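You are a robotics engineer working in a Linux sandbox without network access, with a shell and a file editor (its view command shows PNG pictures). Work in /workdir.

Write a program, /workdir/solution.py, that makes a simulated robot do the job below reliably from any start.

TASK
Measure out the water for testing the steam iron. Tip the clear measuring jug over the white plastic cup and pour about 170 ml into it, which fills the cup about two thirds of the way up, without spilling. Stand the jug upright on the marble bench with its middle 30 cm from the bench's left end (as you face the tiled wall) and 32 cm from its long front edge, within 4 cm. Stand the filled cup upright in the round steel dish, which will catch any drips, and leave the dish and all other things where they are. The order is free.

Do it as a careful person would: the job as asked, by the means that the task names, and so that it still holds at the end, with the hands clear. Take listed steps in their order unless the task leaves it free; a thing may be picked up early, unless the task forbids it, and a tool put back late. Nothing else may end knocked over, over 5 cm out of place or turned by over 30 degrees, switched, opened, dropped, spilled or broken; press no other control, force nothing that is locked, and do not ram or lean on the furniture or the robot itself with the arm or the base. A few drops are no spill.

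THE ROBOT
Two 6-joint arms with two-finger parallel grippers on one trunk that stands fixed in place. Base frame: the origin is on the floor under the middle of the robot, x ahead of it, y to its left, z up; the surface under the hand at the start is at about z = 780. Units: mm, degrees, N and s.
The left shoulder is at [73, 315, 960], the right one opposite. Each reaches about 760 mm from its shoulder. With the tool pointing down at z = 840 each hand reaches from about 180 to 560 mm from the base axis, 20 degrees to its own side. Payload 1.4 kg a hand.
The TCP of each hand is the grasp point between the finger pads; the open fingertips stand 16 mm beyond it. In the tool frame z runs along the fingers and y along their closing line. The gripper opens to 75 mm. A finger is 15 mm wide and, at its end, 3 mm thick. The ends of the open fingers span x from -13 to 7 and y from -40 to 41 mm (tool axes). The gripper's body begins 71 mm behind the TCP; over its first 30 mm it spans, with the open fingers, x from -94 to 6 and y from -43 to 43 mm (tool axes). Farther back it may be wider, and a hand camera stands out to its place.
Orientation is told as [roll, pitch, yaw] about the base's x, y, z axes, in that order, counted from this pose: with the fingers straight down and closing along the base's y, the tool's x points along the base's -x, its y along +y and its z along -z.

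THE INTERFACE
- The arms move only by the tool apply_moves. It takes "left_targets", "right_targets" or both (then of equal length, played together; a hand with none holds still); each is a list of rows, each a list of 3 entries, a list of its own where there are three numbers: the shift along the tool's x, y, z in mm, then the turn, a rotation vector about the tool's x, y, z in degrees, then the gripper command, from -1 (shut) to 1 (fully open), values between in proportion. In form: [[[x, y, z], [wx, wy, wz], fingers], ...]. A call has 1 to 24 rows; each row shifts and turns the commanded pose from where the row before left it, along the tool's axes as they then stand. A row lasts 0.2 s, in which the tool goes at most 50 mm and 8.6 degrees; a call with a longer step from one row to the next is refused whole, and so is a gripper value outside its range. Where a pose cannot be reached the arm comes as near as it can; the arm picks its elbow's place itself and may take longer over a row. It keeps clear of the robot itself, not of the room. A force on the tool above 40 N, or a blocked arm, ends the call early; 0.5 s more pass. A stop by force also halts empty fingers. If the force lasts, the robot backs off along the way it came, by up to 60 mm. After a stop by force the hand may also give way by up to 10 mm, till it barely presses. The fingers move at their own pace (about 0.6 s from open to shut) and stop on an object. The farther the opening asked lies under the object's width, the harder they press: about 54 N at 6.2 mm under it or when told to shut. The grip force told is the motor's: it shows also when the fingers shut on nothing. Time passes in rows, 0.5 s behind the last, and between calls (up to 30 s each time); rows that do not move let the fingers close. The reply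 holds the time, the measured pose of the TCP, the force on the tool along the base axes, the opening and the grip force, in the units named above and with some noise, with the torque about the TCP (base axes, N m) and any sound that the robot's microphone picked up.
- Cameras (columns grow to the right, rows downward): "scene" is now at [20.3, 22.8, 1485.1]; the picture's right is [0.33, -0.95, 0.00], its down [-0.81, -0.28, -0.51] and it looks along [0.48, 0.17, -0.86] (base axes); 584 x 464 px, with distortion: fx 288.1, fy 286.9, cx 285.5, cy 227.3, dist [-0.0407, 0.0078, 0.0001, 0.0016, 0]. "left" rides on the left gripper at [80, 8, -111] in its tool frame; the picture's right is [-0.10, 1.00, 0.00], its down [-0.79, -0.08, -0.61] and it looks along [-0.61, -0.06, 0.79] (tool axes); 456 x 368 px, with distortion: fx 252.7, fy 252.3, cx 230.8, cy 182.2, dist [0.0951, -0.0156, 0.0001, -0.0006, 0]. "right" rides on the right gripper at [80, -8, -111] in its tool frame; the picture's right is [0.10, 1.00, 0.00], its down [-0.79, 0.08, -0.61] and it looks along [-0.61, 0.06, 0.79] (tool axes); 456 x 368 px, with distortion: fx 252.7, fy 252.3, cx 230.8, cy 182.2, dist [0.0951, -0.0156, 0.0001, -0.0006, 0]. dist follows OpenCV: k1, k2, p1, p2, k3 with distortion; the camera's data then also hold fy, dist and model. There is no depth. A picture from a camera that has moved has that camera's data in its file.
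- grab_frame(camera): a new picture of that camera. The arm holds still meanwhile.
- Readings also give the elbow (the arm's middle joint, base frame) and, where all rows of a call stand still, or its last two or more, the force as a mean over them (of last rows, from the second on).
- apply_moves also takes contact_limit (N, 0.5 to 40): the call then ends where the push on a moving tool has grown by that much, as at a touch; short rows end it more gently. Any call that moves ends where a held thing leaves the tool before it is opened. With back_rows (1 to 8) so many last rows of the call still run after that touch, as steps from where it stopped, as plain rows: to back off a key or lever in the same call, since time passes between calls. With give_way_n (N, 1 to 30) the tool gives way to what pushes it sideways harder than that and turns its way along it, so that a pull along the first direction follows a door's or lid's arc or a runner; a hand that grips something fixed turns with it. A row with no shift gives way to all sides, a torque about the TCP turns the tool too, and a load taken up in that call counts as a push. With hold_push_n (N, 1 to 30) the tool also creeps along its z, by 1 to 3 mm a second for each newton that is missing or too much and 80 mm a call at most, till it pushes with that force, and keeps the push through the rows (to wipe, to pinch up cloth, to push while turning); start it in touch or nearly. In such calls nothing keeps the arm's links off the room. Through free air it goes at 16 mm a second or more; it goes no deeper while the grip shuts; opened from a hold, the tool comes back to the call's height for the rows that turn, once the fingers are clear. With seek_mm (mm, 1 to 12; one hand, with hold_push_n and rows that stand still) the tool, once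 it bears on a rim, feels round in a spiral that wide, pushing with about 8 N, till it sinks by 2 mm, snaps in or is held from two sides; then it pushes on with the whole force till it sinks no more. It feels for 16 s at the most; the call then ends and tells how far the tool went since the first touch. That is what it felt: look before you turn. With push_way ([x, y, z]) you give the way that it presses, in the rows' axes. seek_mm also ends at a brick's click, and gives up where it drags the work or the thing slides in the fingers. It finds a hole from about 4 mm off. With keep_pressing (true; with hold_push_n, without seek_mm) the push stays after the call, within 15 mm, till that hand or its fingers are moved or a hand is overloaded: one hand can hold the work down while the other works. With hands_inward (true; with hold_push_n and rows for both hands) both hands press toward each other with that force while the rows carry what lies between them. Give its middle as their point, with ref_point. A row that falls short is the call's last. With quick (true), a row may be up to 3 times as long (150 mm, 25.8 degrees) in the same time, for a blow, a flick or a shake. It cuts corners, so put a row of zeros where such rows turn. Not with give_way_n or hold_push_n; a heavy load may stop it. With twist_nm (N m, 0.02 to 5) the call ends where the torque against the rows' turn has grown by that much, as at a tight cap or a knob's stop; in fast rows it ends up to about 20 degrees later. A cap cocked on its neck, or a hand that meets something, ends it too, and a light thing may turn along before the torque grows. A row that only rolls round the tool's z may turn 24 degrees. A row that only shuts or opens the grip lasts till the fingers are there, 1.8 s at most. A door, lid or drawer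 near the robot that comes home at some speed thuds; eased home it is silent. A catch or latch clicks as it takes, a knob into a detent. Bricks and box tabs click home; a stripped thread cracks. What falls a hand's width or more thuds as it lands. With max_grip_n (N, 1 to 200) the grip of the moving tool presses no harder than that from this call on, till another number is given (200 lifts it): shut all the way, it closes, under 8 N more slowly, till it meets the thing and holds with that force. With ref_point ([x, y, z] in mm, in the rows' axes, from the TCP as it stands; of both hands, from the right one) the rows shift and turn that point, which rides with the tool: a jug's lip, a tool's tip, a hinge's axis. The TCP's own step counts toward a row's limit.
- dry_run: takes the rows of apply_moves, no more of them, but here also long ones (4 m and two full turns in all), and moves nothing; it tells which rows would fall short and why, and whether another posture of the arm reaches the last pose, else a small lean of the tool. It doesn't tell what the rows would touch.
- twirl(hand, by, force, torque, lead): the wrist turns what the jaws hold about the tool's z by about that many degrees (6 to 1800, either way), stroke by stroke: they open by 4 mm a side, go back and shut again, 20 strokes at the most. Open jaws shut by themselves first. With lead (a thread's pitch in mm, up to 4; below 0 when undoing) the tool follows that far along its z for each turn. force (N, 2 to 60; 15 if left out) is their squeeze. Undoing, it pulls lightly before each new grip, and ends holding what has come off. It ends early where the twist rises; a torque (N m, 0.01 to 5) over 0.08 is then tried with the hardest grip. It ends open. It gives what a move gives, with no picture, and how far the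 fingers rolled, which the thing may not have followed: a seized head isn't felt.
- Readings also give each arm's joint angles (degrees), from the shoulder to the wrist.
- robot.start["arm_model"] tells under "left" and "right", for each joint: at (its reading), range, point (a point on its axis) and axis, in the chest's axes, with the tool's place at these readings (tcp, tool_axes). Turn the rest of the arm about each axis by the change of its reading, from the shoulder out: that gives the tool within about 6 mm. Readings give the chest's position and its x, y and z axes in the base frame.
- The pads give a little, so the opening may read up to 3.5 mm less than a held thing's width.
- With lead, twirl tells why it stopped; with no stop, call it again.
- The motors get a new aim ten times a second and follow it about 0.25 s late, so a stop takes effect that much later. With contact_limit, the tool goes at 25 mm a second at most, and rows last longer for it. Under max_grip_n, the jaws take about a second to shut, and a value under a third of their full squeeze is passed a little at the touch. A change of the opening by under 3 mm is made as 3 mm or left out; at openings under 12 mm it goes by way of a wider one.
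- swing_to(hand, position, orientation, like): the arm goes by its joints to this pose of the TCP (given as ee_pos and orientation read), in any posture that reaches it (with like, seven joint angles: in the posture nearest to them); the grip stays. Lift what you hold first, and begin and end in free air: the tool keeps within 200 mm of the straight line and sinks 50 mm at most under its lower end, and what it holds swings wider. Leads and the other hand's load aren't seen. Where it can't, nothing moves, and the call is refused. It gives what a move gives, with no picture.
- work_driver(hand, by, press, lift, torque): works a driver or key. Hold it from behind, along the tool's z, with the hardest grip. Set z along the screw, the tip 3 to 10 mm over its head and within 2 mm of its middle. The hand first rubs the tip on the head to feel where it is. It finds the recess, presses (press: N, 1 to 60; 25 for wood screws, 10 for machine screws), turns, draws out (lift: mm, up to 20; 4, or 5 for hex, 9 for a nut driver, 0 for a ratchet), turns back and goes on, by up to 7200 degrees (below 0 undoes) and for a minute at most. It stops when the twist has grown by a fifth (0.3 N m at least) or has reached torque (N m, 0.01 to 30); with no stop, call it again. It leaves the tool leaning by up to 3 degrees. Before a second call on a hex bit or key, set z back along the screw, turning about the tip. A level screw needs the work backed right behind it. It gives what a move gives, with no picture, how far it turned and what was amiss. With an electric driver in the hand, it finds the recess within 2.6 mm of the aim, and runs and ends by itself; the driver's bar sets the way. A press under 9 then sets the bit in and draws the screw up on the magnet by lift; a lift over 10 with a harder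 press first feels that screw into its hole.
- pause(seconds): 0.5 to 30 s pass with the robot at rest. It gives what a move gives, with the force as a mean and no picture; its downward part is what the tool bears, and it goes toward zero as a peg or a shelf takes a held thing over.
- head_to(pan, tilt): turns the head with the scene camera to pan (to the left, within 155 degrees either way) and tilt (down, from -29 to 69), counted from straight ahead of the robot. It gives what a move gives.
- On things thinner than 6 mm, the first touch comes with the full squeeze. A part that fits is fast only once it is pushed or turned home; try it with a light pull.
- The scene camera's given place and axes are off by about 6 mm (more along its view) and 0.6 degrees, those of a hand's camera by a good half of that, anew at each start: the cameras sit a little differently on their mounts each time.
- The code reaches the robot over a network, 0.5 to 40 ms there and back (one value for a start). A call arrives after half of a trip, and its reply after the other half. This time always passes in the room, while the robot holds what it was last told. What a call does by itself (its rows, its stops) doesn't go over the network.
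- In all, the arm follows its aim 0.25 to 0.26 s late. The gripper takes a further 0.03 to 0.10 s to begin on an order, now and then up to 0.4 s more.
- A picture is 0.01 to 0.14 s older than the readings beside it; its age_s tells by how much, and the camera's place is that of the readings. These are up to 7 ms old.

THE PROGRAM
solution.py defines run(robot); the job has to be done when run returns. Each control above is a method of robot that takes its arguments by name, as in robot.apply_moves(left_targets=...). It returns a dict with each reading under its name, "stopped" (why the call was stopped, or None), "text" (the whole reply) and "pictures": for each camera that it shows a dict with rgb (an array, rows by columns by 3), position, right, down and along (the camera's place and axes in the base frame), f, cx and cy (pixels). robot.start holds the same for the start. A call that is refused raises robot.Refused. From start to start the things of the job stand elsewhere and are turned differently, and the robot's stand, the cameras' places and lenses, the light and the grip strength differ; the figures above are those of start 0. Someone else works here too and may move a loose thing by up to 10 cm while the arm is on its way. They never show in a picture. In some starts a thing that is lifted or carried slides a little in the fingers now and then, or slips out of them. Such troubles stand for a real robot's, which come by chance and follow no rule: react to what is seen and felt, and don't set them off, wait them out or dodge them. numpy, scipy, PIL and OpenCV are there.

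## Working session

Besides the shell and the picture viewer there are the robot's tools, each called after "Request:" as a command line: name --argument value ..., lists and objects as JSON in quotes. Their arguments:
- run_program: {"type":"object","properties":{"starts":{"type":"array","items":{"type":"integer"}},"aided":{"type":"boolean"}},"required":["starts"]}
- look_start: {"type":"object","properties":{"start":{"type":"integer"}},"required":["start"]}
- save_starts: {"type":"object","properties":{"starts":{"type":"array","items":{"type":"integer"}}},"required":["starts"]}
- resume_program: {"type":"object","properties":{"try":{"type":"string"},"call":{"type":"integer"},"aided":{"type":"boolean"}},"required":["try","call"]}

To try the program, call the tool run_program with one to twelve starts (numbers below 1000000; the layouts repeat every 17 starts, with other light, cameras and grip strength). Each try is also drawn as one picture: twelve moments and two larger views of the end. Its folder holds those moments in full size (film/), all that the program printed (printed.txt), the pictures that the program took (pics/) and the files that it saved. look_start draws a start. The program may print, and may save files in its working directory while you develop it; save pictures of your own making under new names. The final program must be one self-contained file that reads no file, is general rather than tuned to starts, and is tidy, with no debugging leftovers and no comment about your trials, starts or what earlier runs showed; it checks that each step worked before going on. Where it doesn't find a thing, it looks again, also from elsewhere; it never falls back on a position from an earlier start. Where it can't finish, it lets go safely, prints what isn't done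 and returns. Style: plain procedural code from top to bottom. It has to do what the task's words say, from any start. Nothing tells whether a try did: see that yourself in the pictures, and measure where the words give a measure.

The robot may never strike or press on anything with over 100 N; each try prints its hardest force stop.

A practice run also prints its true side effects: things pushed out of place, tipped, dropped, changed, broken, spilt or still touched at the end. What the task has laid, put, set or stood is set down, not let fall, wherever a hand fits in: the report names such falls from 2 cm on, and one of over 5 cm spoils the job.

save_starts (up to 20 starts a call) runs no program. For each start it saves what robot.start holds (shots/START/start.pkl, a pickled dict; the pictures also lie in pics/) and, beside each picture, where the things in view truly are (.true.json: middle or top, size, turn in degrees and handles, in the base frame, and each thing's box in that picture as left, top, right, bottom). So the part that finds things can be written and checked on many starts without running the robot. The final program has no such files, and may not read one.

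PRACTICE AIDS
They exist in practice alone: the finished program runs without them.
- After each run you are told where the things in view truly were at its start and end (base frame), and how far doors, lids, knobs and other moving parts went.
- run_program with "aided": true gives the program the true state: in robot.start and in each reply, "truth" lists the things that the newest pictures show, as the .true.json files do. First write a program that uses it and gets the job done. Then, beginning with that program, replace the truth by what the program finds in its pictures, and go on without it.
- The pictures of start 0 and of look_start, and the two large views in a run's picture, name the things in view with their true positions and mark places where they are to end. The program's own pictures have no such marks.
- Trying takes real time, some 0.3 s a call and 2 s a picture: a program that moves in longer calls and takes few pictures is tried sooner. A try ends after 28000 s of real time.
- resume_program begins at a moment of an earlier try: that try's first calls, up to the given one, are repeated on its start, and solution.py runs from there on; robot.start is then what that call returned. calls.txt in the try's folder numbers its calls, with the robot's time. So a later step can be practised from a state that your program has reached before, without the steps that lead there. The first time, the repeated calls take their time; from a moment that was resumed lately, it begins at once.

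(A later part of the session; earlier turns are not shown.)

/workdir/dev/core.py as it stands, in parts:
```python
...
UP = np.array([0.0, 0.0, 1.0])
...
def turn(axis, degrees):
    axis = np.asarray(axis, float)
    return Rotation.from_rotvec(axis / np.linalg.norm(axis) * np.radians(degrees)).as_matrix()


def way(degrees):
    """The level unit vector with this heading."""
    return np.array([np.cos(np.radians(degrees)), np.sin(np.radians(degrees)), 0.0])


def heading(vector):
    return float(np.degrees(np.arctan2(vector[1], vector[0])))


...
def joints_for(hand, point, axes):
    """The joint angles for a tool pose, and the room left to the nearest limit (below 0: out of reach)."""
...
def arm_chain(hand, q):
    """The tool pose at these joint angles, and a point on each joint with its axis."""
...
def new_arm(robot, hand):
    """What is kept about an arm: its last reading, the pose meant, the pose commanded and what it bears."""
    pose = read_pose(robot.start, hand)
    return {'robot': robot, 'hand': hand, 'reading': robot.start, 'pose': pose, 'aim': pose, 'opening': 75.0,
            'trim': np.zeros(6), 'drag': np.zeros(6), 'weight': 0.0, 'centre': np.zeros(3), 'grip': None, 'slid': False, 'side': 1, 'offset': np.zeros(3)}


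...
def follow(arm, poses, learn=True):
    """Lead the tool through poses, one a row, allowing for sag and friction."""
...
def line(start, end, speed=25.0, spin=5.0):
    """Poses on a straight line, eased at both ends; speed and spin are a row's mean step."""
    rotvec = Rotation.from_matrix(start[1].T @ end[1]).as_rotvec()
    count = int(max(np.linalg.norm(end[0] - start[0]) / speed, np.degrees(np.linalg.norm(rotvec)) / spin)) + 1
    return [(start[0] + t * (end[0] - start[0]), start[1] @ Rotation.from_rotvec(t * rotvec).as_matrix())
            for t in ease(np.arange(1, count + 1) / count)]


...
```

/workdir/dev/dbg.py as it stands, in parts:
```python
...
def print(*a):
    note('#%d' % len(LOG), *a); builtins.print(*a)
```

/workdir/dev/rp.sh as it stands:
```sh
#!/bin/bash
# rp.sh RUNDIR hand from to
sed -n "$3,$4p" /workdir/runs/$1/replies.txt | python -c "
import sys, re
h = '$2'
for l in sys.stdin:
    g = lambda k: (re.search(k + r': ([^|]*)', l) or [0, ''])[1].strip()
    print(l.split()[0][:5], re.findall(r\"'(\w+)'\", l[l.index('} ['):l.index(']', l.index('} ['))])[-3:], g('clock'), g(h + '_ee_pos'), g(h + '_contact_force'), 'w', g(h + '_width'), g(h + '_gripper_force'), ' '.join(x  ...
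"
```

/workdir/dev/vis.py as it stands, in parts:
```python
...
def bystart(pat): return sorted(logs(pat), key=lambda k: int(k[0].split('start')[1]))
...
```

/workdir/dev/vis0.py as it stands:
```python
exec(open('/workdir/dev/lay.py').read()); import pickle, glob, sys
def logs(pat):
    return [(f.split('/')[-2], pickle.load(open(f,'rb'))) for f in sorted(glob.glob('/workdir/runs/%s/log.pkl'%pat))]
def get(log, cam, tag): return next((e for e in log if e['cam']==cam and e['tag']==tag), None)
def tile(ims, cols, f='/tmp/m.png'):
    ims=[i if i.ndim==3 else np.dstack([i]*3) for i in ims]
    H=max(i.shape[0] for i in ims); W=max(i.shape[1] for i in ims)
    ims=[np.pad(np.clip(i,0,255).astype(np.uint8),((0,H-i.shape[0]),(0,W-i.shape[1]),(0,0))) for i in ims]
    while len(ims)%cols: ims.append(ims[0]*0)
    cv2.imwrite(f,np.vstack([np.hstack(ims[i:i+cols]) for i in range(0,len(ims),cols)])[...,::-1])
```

```bash
cd /workdir; egrep -v '^jug off|^wl|^   jug' runs/047_start13/dbg.txt | cut -c1-170 | head -32; for s in 15 16; do echo == $s; egrep -v '^jug off|^wl|^   jug|^scan (cup|jug)' runs/047_start$s/dbg.txt | cut -c1-150 | awk '/r grasp/{c++} c<2' | egrep 'WIDTH|STOP|step|r grasp|cup|dish|POURED|L[0-9]' | tail -18; done
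```

```text
scan dish [(([449.3, 148.9, 780.9]), (0.8), None), False]
scan cup [(([270.1, 204.3, 779. ]), (0.5), None), False]
scan jug [(([379.8, 130.3, 780.8]), (0.38), 87), False]
[0.48 0.36 0.36 0.36] over 0.43 [ 35.3  -0.6 -38. ] 120.57 84.46
[0.21 0.17 0.16 0.15] [0.20 0.17 0.16 0.15] close 80.00 0.21 [-15.3 -17.9   0.7] [-3.4  0.7 -4. ] 83.80
#4 A step did not work: the left hand does not see clearly what it is to take
ANCHOR left [-0.3  0.4 -0.7  0.5  0.2 -3.1]
scan dish [(([449.6, 148.9, 780.6]), (0.8), None), (([449.9, 149.1, 780. ]), (0.79), None)]
scan cup [(([270.6, 204.7, 778.8]), (0.51), None), (([270. , 204.4, 780. ]), (0.5), None)]
scan jug [(([379. , 132.1, 781.6]), (0.4), 121), None]
ANCHOR left [-0.   0.5 -0.6  0.3  0.1 -3.2]
[0.52 0.42 0.45 0.42] over 0.45 [ 18.6  14.  -24.6] 104.16 118.06
[0.21 0.14 0.15 0.15] [0.21 0.14 0.15 0.15] close 80.00 0.21 [-12.7 -11.1   4. ] [-3.3  2.4  1.5] 117.75
ANCHOR left [  9.   -2.    7.8 -28.3  -1.4  24.7]
#7 A step did not work: it found no way there; nothing moved
ANCHOR left [-69.1   3.5  53.5 -76.9   1.1 -33.1]
scan dish [(([449.6, 148.9, 780.6]), (0.8), None), (([449.9, 149.1, 780. ]), (0.79), None)]
scan cup [None, None]
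scan jug [(([359.6, 139.3, 780.5]), (0.39), 140), (([379.9, 131.5, 780. ]), (0.46), 120)]
scan cup [None, None]
scan cup [None, None]
scan cup [None, None]
scan cup [None, None]
#12 A step did not work: the cup was not seen
scan dish [(([450.1, 148.6, 780.1]), (0.8), None), (([450.2, 148.6, 780. ]), (0.8), None)]
scan cup [None, None]
scan jug [(([358.7, 139.1, 780.5]), (0.39), 139), (([378.6, 132.5, 780. ]), (0.49), 121)]
scan cup [None, None]
scan cup [None, None]
scan cup [None, None]
scan cup [None, None]
#17 A step did not work: the cup was not seen
== 15
scan dish [(([ 438.2, -216.3,  780.5]), (0.81), None), (([ 438.8, -216.2,  780. ]), (0.81), None)]
scan dish [(([ 438.4, -216.3,  780.4]), (0.81), None), (([ 438.8, -216. ,  780. ]), (0.81), None)]
WIDTH 9.90 16.60 0.90 [-7.6 -7.9 -2.6]
#18 A step did not work: the jug has slid in the fingers
scan dish [(([ 438.2, -216.2,  780.5]), (0.81), None), (([ 438.8, -216. ,  780. ]), (0.81), None)]
scan dish [(([ 438.2, -216.1,  780.4]), (0.81), None), (([ 438.7, -215.9,  780. ]), (0.81), None)]
7 2 3 3 3 -6 -13 -3 -7 L42 b[0, 0, 0] gap45 room14
[0.36 0.36 0.36 0.22] [0.36 0.36 0.36 0.21]    jug 0.36 cup 0.70 lip [-56.9  -9.5  78.4] rot [-4.2 -4.9 -4.7] 
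POURED vol 168 cup 0.68 hold [  1.9 -10.2  15.9] offset [-2.6  5.   3.3]
scan dish [(([ 438.3, -216.3,  780.3]), (0.82), None), (([ 438.8, -216. ,  780. ]), (0.81), None)]
1 2 2 2 4 7 -0 -10 -7 -6 L42 b[0, 0, 0] gap38 room17
scan dish [(([ 438.2, -216.2,  780.6]), (0.81), None), (([ 438.8, -216. ,  780. ]), (0.81), None)]
358.8 r grasp [469.2 -26.1 831.6] e [-1.6  0.2  1.5] [-0.2  0.1 -0.1] trim [-0.4  0.1 -0.3  1.2  0.5 -0.3] w 69.10
360.7 r cup up [468.1 -27.6 854.4] e [-2.7 -1.3 -5.7] [-0.6  1.   0.2] trim [-0.4 -0.1 -0.4  0.7  0.3 -0.3] w 69.10
scan dish [None, None]
365.4 r cup down, sunk 0 [472.  -26.  831.5] e [1.2 0.3 4.4] [ 0.3 -0.6 -0.1] trim [-0.4 -0.1 -0.4  0.6  0.2 -0.3] w 68.80
#47 A step did not work: the dish is not seen where it stood
scan dish [(([ 438.2, -216.2,  780.4]), (0.81), None), (([ 438.8, -216. ,  780. ]), (0.81), None)]
== 16
scan dish [(([ 466.9, -223.2,  778.7]), (0.78), None), False]
scan dish [(([ 467.1, -223.4,  778.5]), (0.79), None), (([ 466.1, -222.7,  780. ]), (0.78), None)]
-1 -2 -0 0 1 2 -3 -0 3 1 L42 b[12, -70, -20] gap39 room14
[0.47 0.47 0.47 0.28] [0.47 0.47 0.47 0.26]    jug 0.47 cup 0.78 lip [-43.8  -4.3  91.1] rot [ 4.2 -4.8  2. ] 
POURED vol 150 cup 0.76 hold [-0.4  3.6 10.6] offset [ 3.6 -5.8 -8. ]
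scan dish [(([ 466.8, -223.1,  778.8]), (0.78), None), (([ 466.2, -222.7,  780. ]), (0.78), None)]
-5 2 -2 -2 -2 -1 1 1 1 2 1 2 L42 b[12, -105, -20] gap36 room15
scan dish [(([ 466.9, -223.2,  778.7]), (0.78), None), (([ 466.1, -222.7,  780. ]), (0.78), None)]
153.1 r grasp [582.5  76.8 837.3] e [-0.3  0.4  1.8] [ 0.4 -0.3  0. ] trim [-0.1  0.5 -0.5  0.5  0.2  0. ] w 69.00
155.0 r cup up [580.9  74.7 854.2] e [ -1.9  -1.7 -11.3] [-0.7  1.3  0. ] trim [-0.1 -0.1 -0.4  0.   0.2 -0. ] w 69.00
scan dish [None, None]
162.2 r cup down, sunk 0 [583.6  75.5 838.1] e [ 0.8 -0.9  5.6] [ 0. -0. -0.] trim [-0.1 -0.6 -0.3  0.2  0.1 -0. ] w 68.90
#26 A step did not work: the dish is not seen where it stood
scan dish [(([ 467. , -223.2,  778.7]), (0.78), None), (([ 466.2, -222.7,  780. ]), (0.78), None)]
```

View /workdir/runs/047_start13/film.png

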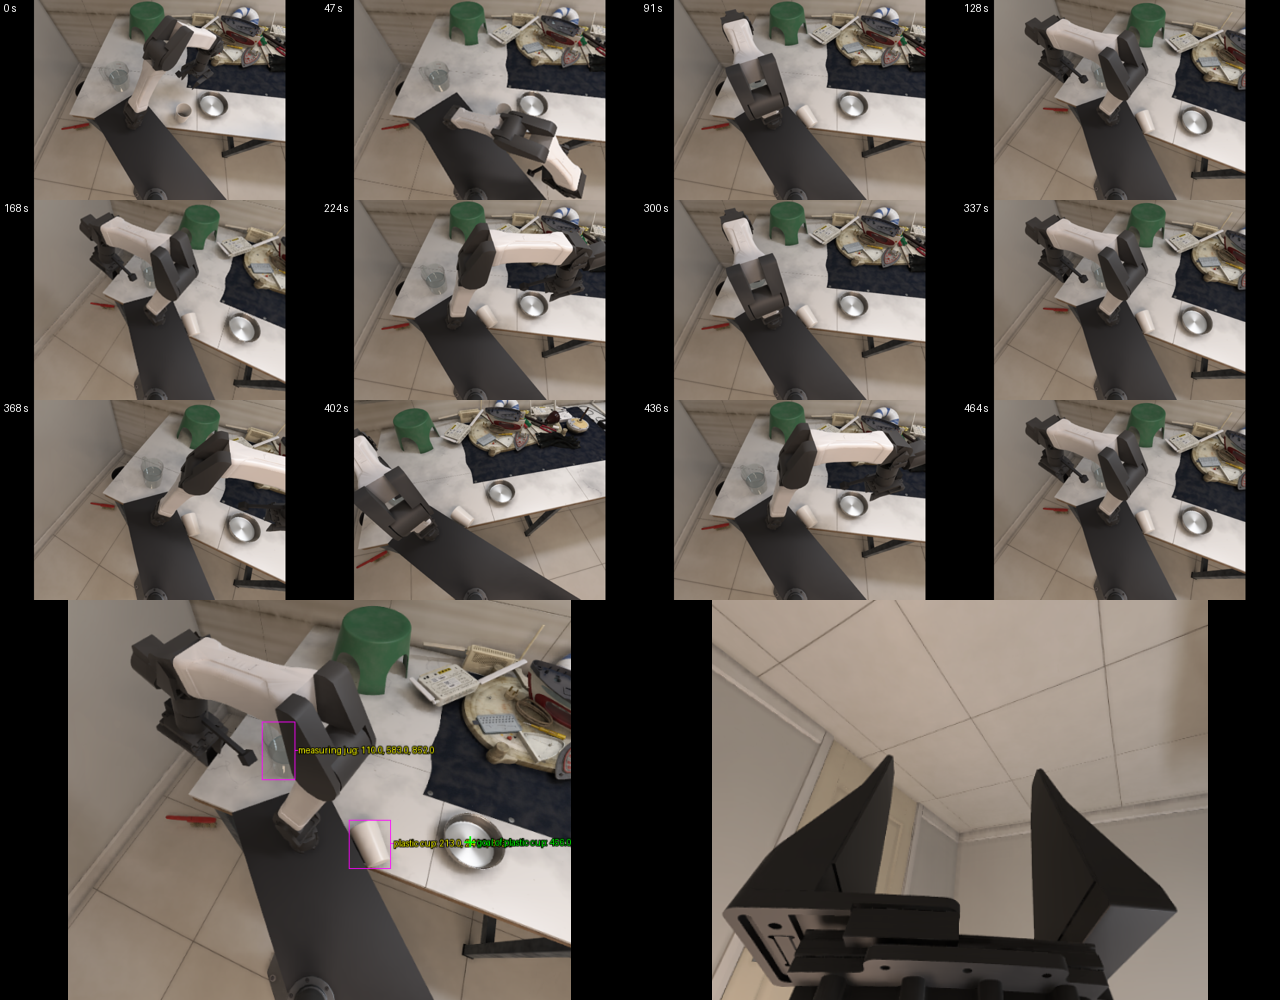

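```bash
cd /workdir; grep -E "vol|watch" runs/047_start16/dbg.txt | cut -c1-130 | tail -9; grep -h POURED runs/047*/dbg.txt; grep -E "WIDTH|STOP" runs/047_start15/dbg.txt; for n in $(grep -n "held thing left" runs/047_start15/replies.txt | cut -d: -f1); do dev/rp.sh 047_start15 left $((n-4)) $n | cut -c1-120; done; python - <<'E'
exec(open('/workdir/dev/vis.py').read())
name,log=bystart('047_start15')[0]
last=None
for k,e in enumerate(log[:20]):
    s=[(t['name'][-3:],t.get('centre') or t['top'],t.get('tilt'),t['yaw']) for t in e['truth'] if t['name'][-3:] in('jug',)]
    if s!=last and s: print(k,e['cam'],e['tag'],e['arms']['left']['r']['clock'],s)
    last=s or last
E
grep -h "^scan jug" runs/04[67]*/dbg.txt | grep -o '(0\.[0-9]*)' | sort | uniq -c | tr '\n' ' '; echo; grep -h "^scan cup" runs/04[67]*/dbg.txt | grep -o '(0\.[0-9]*)' | sort | uniq -c | tr '\n' ' '
```

```text
wl 0.20 t 78.2 tilt 43.5 meas 43.3 vol 0 rate 1    jug 0.43 cup 0.76 lip [-8.8  0.5 36.8] rot [-0.2  0.2 -1.2] 
wl 0.16 t 79.3 tilt 44.9 meas 44.4 vol 0 rate 1    jug 0.44 cup 0.76 lip [-8.7  7.2 37. ] rot [-0.5 -1.4  1.7] 
wl 0.19 t 80.3 tilt 46.3 meas 45.8 vol 0 rate 1    jug 0.41 cup 0.75 lip [-7.3  5.9 34.6] rot [-0.1 -1.5  1.3] 
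wl 0.21 t 81.4 tilt 47.7 meas 47.4 vol 0 rate 1    jug 0.41 cup 0.75 lip [-6.6 -1.5 38.4] rot [-1.3  1.   1.6] 
wl 0.17 t 82.5 tilt 49.1 meas 48.7 vol 0 rate 1    jug 0.38 cup 0.71 lip [-3.3 -3.  40. ] rot [ 0.3 -0.   1.4] 
wl 0.61 t 83.6 tilt 50.5 meas 50.1 vol 74 rate 30    jug 0.40 cup 0.72 lip [-8.2  5.5 37. ] rot [ 0.6 -1.3  3.1] 
wl 0.65 t 84.7 tilt 51.5 meas 51.0 vol 98 rate 30    jug 0.37 cup 0.71 lip [-5.4  1.9 37.3] rot [ 0.5 -1.7  2.4] 
wl 0.55 t 85.9 tilt 52.2 meas 51.8 vol 130 rate 24 sleep 1.03 wl 0.90 
POURED vol 150 cup 0.76 hold [-0.4  3.6 10.6] offset [ 3.6 -5.8 -8. ]
POURED vol 165 cup 0.76 hold [15.  25.2 -9.6] offset [ 9.2  3.5 20. ]
POURED vol 165 cup 0.75 hold [-9.5  0.6  0.3] offset [ 4.9 -6.7  1.6]
POURED vol 166 cup 0.78 hold [  6.2 -16.2   5.5] offset [-0.4 10.  -0. ]
POURED vol 168 cup 0.68 hold [  1.9 -10.2  15.9] offset [-2.6  5.   3.3]
POURED vol 150 cup 0.76 hold [-0.4  3.6 10.6] offset [ 3.6 -5.8 -8. ]
-2 WIDTH 9.90 26.60 0.00 [ 8.9 -1.2 15.6]
16 STOP swing_to stopped (left hand): the held thing left the tool; the commanded pose is now the measured one
WIDTH 9.90 25.00 0.00 [ 6.3 -0.8 14.7]
STOP swing_to stopped (left hand): the held thing left the tool; the commanded pose is now the measured one
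WIDTH 9.90 16.60 0.90 [-7.6 -7.9 -2.6]
WIDTH 70.10 72.60 12.90 [ 0.1 -0.7 -1.7]
swing ['serve_jug', 'lift_jug', 'bear'] 64.6 [382.8, 335.9, 893.9] [0.4, -0.5, -12.7] w 9.9 54.8 
swing ['serve_jug', 'lift_jug', 'bear'] 65.3 [382.3, 336.6, 893.2] [-1.1, -1.1, -8.6] w 9.9 55.3 
swing ['pour', 'carry', 'bear'] 66.1 [420.2, 317.3, 900.4] [-5.5, 0.2, -9.7] w 9.9 55.0 
swing ['pour', 'carry', 'bear'] 66.9 [464.6, 293.3, 917.9] [-3.2, 0.9, -5.2] w 26.6 0.0 
swing ['pour', 'carry', 'bear'] 67.5 [473.8, 293.3, 932.9] [1.9, -0.2, -0.1] w 0.0 41.9  stopped (left hand): the held t

swing ['serve_jug', 'lift_jug', 'bear'] 125.8 [526.2, 309.4, 858.0] [-4.2, -2.3, -3.0] w 9.6 54.2 
swing ['serve_jug', 'lift_jug', 'bear'] 126.5 [521.8, 307.6, 856.2] [1.4, -1.7, -13.2] w 9.6 55.0 
swing ['serve_jug', 'lift_jug', 'bear'] 127.3 [522.4, 308.1, 873.1] [-0.8, -1.5, -14.1] w 9.6 54.8 
swing ['serve_jug', 'lift_jug', 'bear'] 128.1 [530.6, 303.9, 916.9] [-0.2, 0.3, -4.8] w 25.0 0.0 
swing ['serve_jug', 'lower_jug', 'bear'] 128.6 [532.0, 303.1, 920.2] [2.9, 0.5, -1.4] w 0.0 42.8  stopped (left hand): t

0 scene survey 13.6 [('jug', [428.0, 267.0, 852.0], 0, 118.0)]
4 scene serve_jug 50.5 [('jug', [428.0, 268.0, 853.0], 0, 117.0)]
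5 right serve_jug 61.0 [('jug', [428.0, 268.0, 853.0], 0, 118.0)]
6 scene survey 89.8 [('jug', [499.0, 228.0, 852.0], 0, 66.0)]
10 scene serve_jug 114.3 [('jug', [499.0, 228.0, 853.0], 1, 66.0)]
12 scene survey 151.5 [('jug', [515.0, 239.0, 852.0], 0, 41.0)]
16 scene serve_jug 182.9 [('jug', [515.0, 239.0, 853.0], 1, 40.0)]
17 right serve_jug 193.7 [('jug', [515.0, 239.0, 853.0], 0, 41.0)]
18 scene survey 221.4 [('jug', [497.0, 234.0, 852.0], 0, 35.0)]
      6 (0.38)       3 (0.39)       1 (0.4)       1 (0.42)       2 (0.44)       4 (0.46)       8 (0.47)       7 (0.48)      14 (0.49)      13 (0.5)       8 (0.51)      14 (0.52)       4 (0.53)      17 (0.54)       2 (0.55)       1 (0.56)       1 (0.57)       1 (0.58) 
      1 (0.36)       5 (0.37)       2 (0.38)       2 (0.41)       2 (0.42)       4 (0.43)       3 (0.44)       7 (0.45)       9 (0.46)       7 (0.47)       7 (0.48)      11 (0.49)      17 (0.5)       8 (0.51)       6 (0.52)       6 (0.53)       3 (0.54)       2 (0.55)       5 (0.56)       1 (0.58)       1 (0.59)       2 (0.6)       4 (0.61)       3 (0.62) 
```

```bash
cd /workdir; grep -n "apply_moves" runs/047_start14/calls.txt | tail -22 | cut -c1-110 | head -12; grep -E "r grasp|cup up" runs/047_start14/dbg.txt runs/047_start16/dbg.txt | head -4 | cut -c1-100; grep -n " 15[3-5]\.[0-9]" runs/047_start16/calls.txt | cut -c1-100
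```

```text
94:94 119.2 s apply_moves
95:95 121.9 s apply_moves
98:98 129.9 s apply_moves
99:99 133.5 s apply_moves
100:100 134.6 s apply_moves
102:102 137.5 s apply_moves
104:104 139.4 s apply_moves
106:106 141.5 s apply_moves
107:107 143.4 s apply_moves
108:108 145.4 s apply_moves
110:110 147.4 s apply_moves
111:111 149.3 s apply_moves
runs/047_start14/dbg.txt:143.4 r grasp [428.2  71.6 837.4] e [ 0.7  0.8 -0.5] [ 0.  -0.1 -0. ] trim 
runs/047_start14/dbg.txt:145.4 r cup up [426.7  69.8 862.7] e [-0.8 -1.  -5.2] [-0.6  0.7 -0. ] trim
runs/047_start16/dbg.txt:153.1 r grasp [582.5  76.8 837.3] e [-0.3  0.4  1.8] [ 0.4 -0.3  0. ] trim 
runs/047_start16/dbg.txt:155.0 r cup up [580.9  74.7 854.2] e [ -1.9  -1.7 -11.3] [-0.7  1.3  0. ] t
104:104 153.1 s apply_moves
105:105 155.0 s apply_moves
106:106 155.1 s grab_frame
```

```bash
cd /workdir/dev; cat core.py plan.py see.py dbg.py > ../solution.py; cat >> ../solution.py <<'E'
def run(robot):
    r = new_arm(robot, 'right'); r['opening'] = 0.0
    p, R = r['pose']
    follow(r, line(r['pose'], (p + 70 * UP, R), 15.0))
    d = way(heading(R[:, 2])); q6 = joints_for('right', p, R)[0][5]
    s = -1 if q6 > 0 else 1
    follow(r, line(r['pose'], (p + 70 * UP, turn(d, 112 * s) @ R), 15.0, 3.0), False)
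    robot.pause(seconds=8)
E
```

```text
(no output)
```

Request:
resume_program --try "047_start14" --call 108 --aided true

```text
start 14: the program ran to its end; ended at 165 s after 4 calls; force stops 0; side effects: filler beaker tipped; spilled 149 ml or g; filler beaker is still touched; something was spilt; picture: runs/048_start14/film.png
truly, at the start (base frame, mm): measuring jug middle [532.0, 253.0, 852.0], turned 37.0 degrees; plastic cup middle [430.0, 71.0, 830.0], turned -112.0 degrees; marble bench top top [760.0, 160.0, 780.0], turned -90.0 degrees; screw dish top [406.0, -160.0, 794.0], turned 63.0 degrees; steel parts dish middle [406.0, -160.0, 801.0], turned 63.0 degrees
truly, at the end (base frame, mm): measuring jug middle [657.0, 270.0, 852.0], turned 54.0 degrees; plastic cup middle [439.0, 84.0, 931.0], turned -143.0 degrees; marble bench top top [760.0, 160.0, 780.0], turned -90.0 degrees; steel parts dish middle [406.0, -160.0, 801.0], turned 63.0 degrees
truly, parts that move: large fibre router front antenna turns from 4 (shut) to 95 (open) degrees: 4.4 at the start, 4.4 to 4.4 on the way, 4.4 at the end
```

Request:
resume_program --try "047_start16" --call 105 --aided true

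```text
start 16: the program ran to its end; ended at 175 s after 4 calls; force stops 0; side effects: filler beaker tipped; spilled 145 ml or g; filler beaker is still touched; something was spilt; picture: runs/049_start16/film.png
truly, at the start (base frame, mm): measuring jug middle [600.0, 232.0, 852.0], turned -157.0 degrees; plastic cup middle [582.0, 80.0, 830.0], turned 141.0 degrees; marble bench top top [760.0, 160.0, 780.0], turned -90.0 degrees; screw dish top [465.0, -233.0, 794.0], turned -99.0 degrees; steel parts dish middle [465.0, -233.0, 801.0], turned -99.0 degrees
truly, at the end (base frame, mm): measuring jug middle [650.0, 244.0, 852.0], turned -150.0 degrees; plastic cup middle [582.0, 86.0, 952.0], turned -95.0 degrees; steel parts dish middle [465.0, -233.0, 801.0], turned -99.0 degrees; large fibre router front antenna middle [964.0, 21.0, 838.0], turned to 4.4 degrees (shut 4.0, open 95.0)
truly, parts that move: large fibre router front antenna turns from 4 (shut) to 95 (open) degrees: 4.4 at the start, 4.4 to 4.4 on the way, 4.4 at the end; bit case lid turns from 0 (shut) to 165 (open) degrees: -0 at the start, -0 to -0 on the way, -0 at the end
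```

```bash
cd /workdir; python - <<'E'
import cv2, numpy as np
a=[cv2.imread('/workdir/runs/%s/film.png'%d)[600:] for d in ('048_start14','049_start16')]
cv2.imwrite('/tmp/m.png',np.vstack(a))
E
tail -3 runs/048_start14/calls.txt; cat runs/048_start14/dbg.txt 2>/dev/null | head -3; grep -E "vol|watch" runs/047_start14/dbg.txt | cut -c1-70 | tail -9
```

```text
110 152.7 s apply_moves
111 156.4 s apply_moves
112 164.9 s pause
wl 0.18 t 76.8 tilt 48.3 meas 48.2 vol 0 rate 1    jug 0.48 cup 0.74 l
wl 0.21 t 77.8 tilt 49.7 meas 49.9 vol 0 rate 1    jug 0.47 cup 0.73 l
wl 0.62 t 78.9 tilt 51.1 meas 50.7 vol 47 rate 22    jug 0.48 cup 0.75
wl 0.70 t 79.9 tilt 52.4 meas 52.0 vol 61 rate 29    jug 0.49 cup 0.71
wl 0.73 t 80.9 tilt 53.6 meas 53.5 vol 81 rate 17    jug 0.49 cup 0.72
wl 0.72 t 81.9 tilt 54.5 meas 54.2 vol 108 rate 24    jug 0.46 cup 0.7
wl 0.73 t 83.0 tilt 55.0 meas 54.5 vol 129 rate 23    jug 0.48 cup 0.7
wl 0.77 t 84.0 tilt 55.4 meas 54.9 vol 147 rate 19 sleep 0.61 wl 0.89 
POURED vol 166 cup 0.78 hold [  6.2 -16.2   5.5] offset [-0.4 10.  -0.
```

View /tmp/m.png

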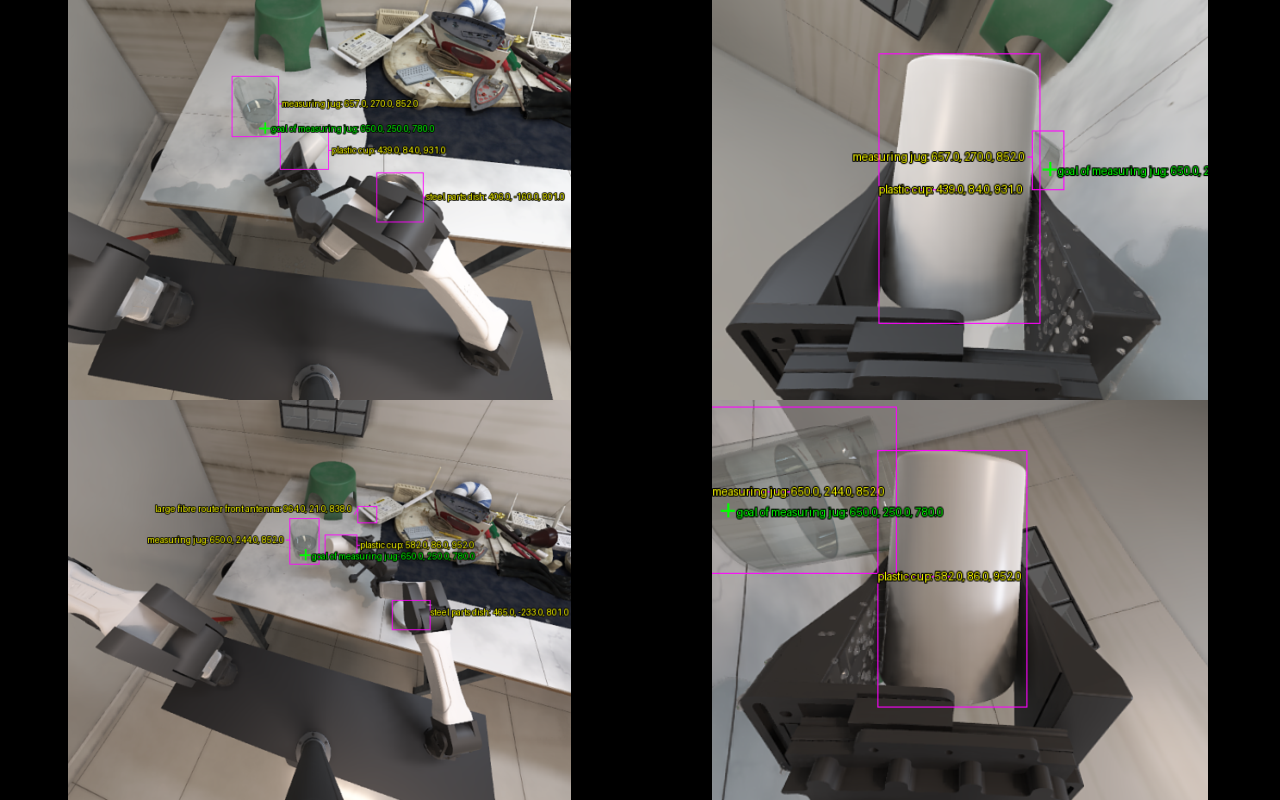

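```bash
cd /workdir/dev; cat core.py plan.py see.py dbg.py > ../solution.py; cat >> ../solution.py <<'E'
def run(robot):
    r = new_arm(robot, 'right'); r['opening'] = 0.0
    p, R = r['pose']
    follow(r, line(r['pose'], (p + 90 * UP, R), 15.0))
    q = joints_for('right', *r['pose'])[0]
    s = -1 if q[5] > 0 else 1
    q2 = q.copy(); q2[5] = s * 115.0
    follow(r, [arm_chain('right', q + t * (q2 - q))[:2] for t in np.linspace(0, 1, 40)], False)
    robot.pause(seconds=12)
    g = robot.grab_frame(camera='right')
    builtins.print([(t['name'], t.get('tilt')) for t in g['truth'] if 'cup' in t['name']], q)
E
cd ..; for d in 047_start1 047_start11 047_start15 046_start9 046_start10 046_start12; do t=$(grep -m1 "cup up" runs/$d/dbg.txt | awk '{print $1}'); echo $d $(grep " $t s apply" runs/$d/calls.txt) $(grep POURED runs/$d/dbg.txt | cut -c1-15); done
```

```text
047_start1 121 164.5 s apply_moves POURED vol 165
047_start11 119 160.6 s apply_moves POURED vol 165
047_start15 215 360.7 s apply_moves POURED vol 168
046_start9 103 138.3 s apply_moves POURED vol 168
046_start10 106 152.0 s apply_moves POURED vol 170
046_start12 108 146.4 s apply_moves POURED vol 168
```

Request:
resume_program --try "047_start14" --call 108 --aided true

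```text
start 14: the program ran to its end; ended at 170 s after 5 calls; force stops 0; side effects: filler beaker tipped; spilled 149 ml or g; filler beaker is still touched; something was spilt; picture: runs/050_start14/film.png
truly, at the start (base frame, mm): measuring jug middle [532.0, 253.0, 852.0], turned 37.0 degrees; plastic cup middle [430.0, 71.0, 830.0], turned -112.0 degrees; marble bench top top [760.0, 160.0, 780.0], turned -90.0 degrees; screw dish top [406.0, -160.0, 794.0], turned 63.0 degrees; steel parts dish middle [406.0, -160.0, 801.0], turned 63.0 degrees
truly, at the end (base frame, mm): measuring jug middle [657.0, 270.0, 852.0], turned 54.0 degrees; plastic cup middle [480.0, 66.0, 1018.0], turned -115.0 degrees; marble bench top top [760.0, 160.0, 780.0], turned -90.0 degrees; steel parts dish middle [406.0, -160.0, 801.0], turned 63.0 degrees
[('plastic cup', 102)] [ 44.6  17.5 113.7 -15.4   1.3   3.6]
```

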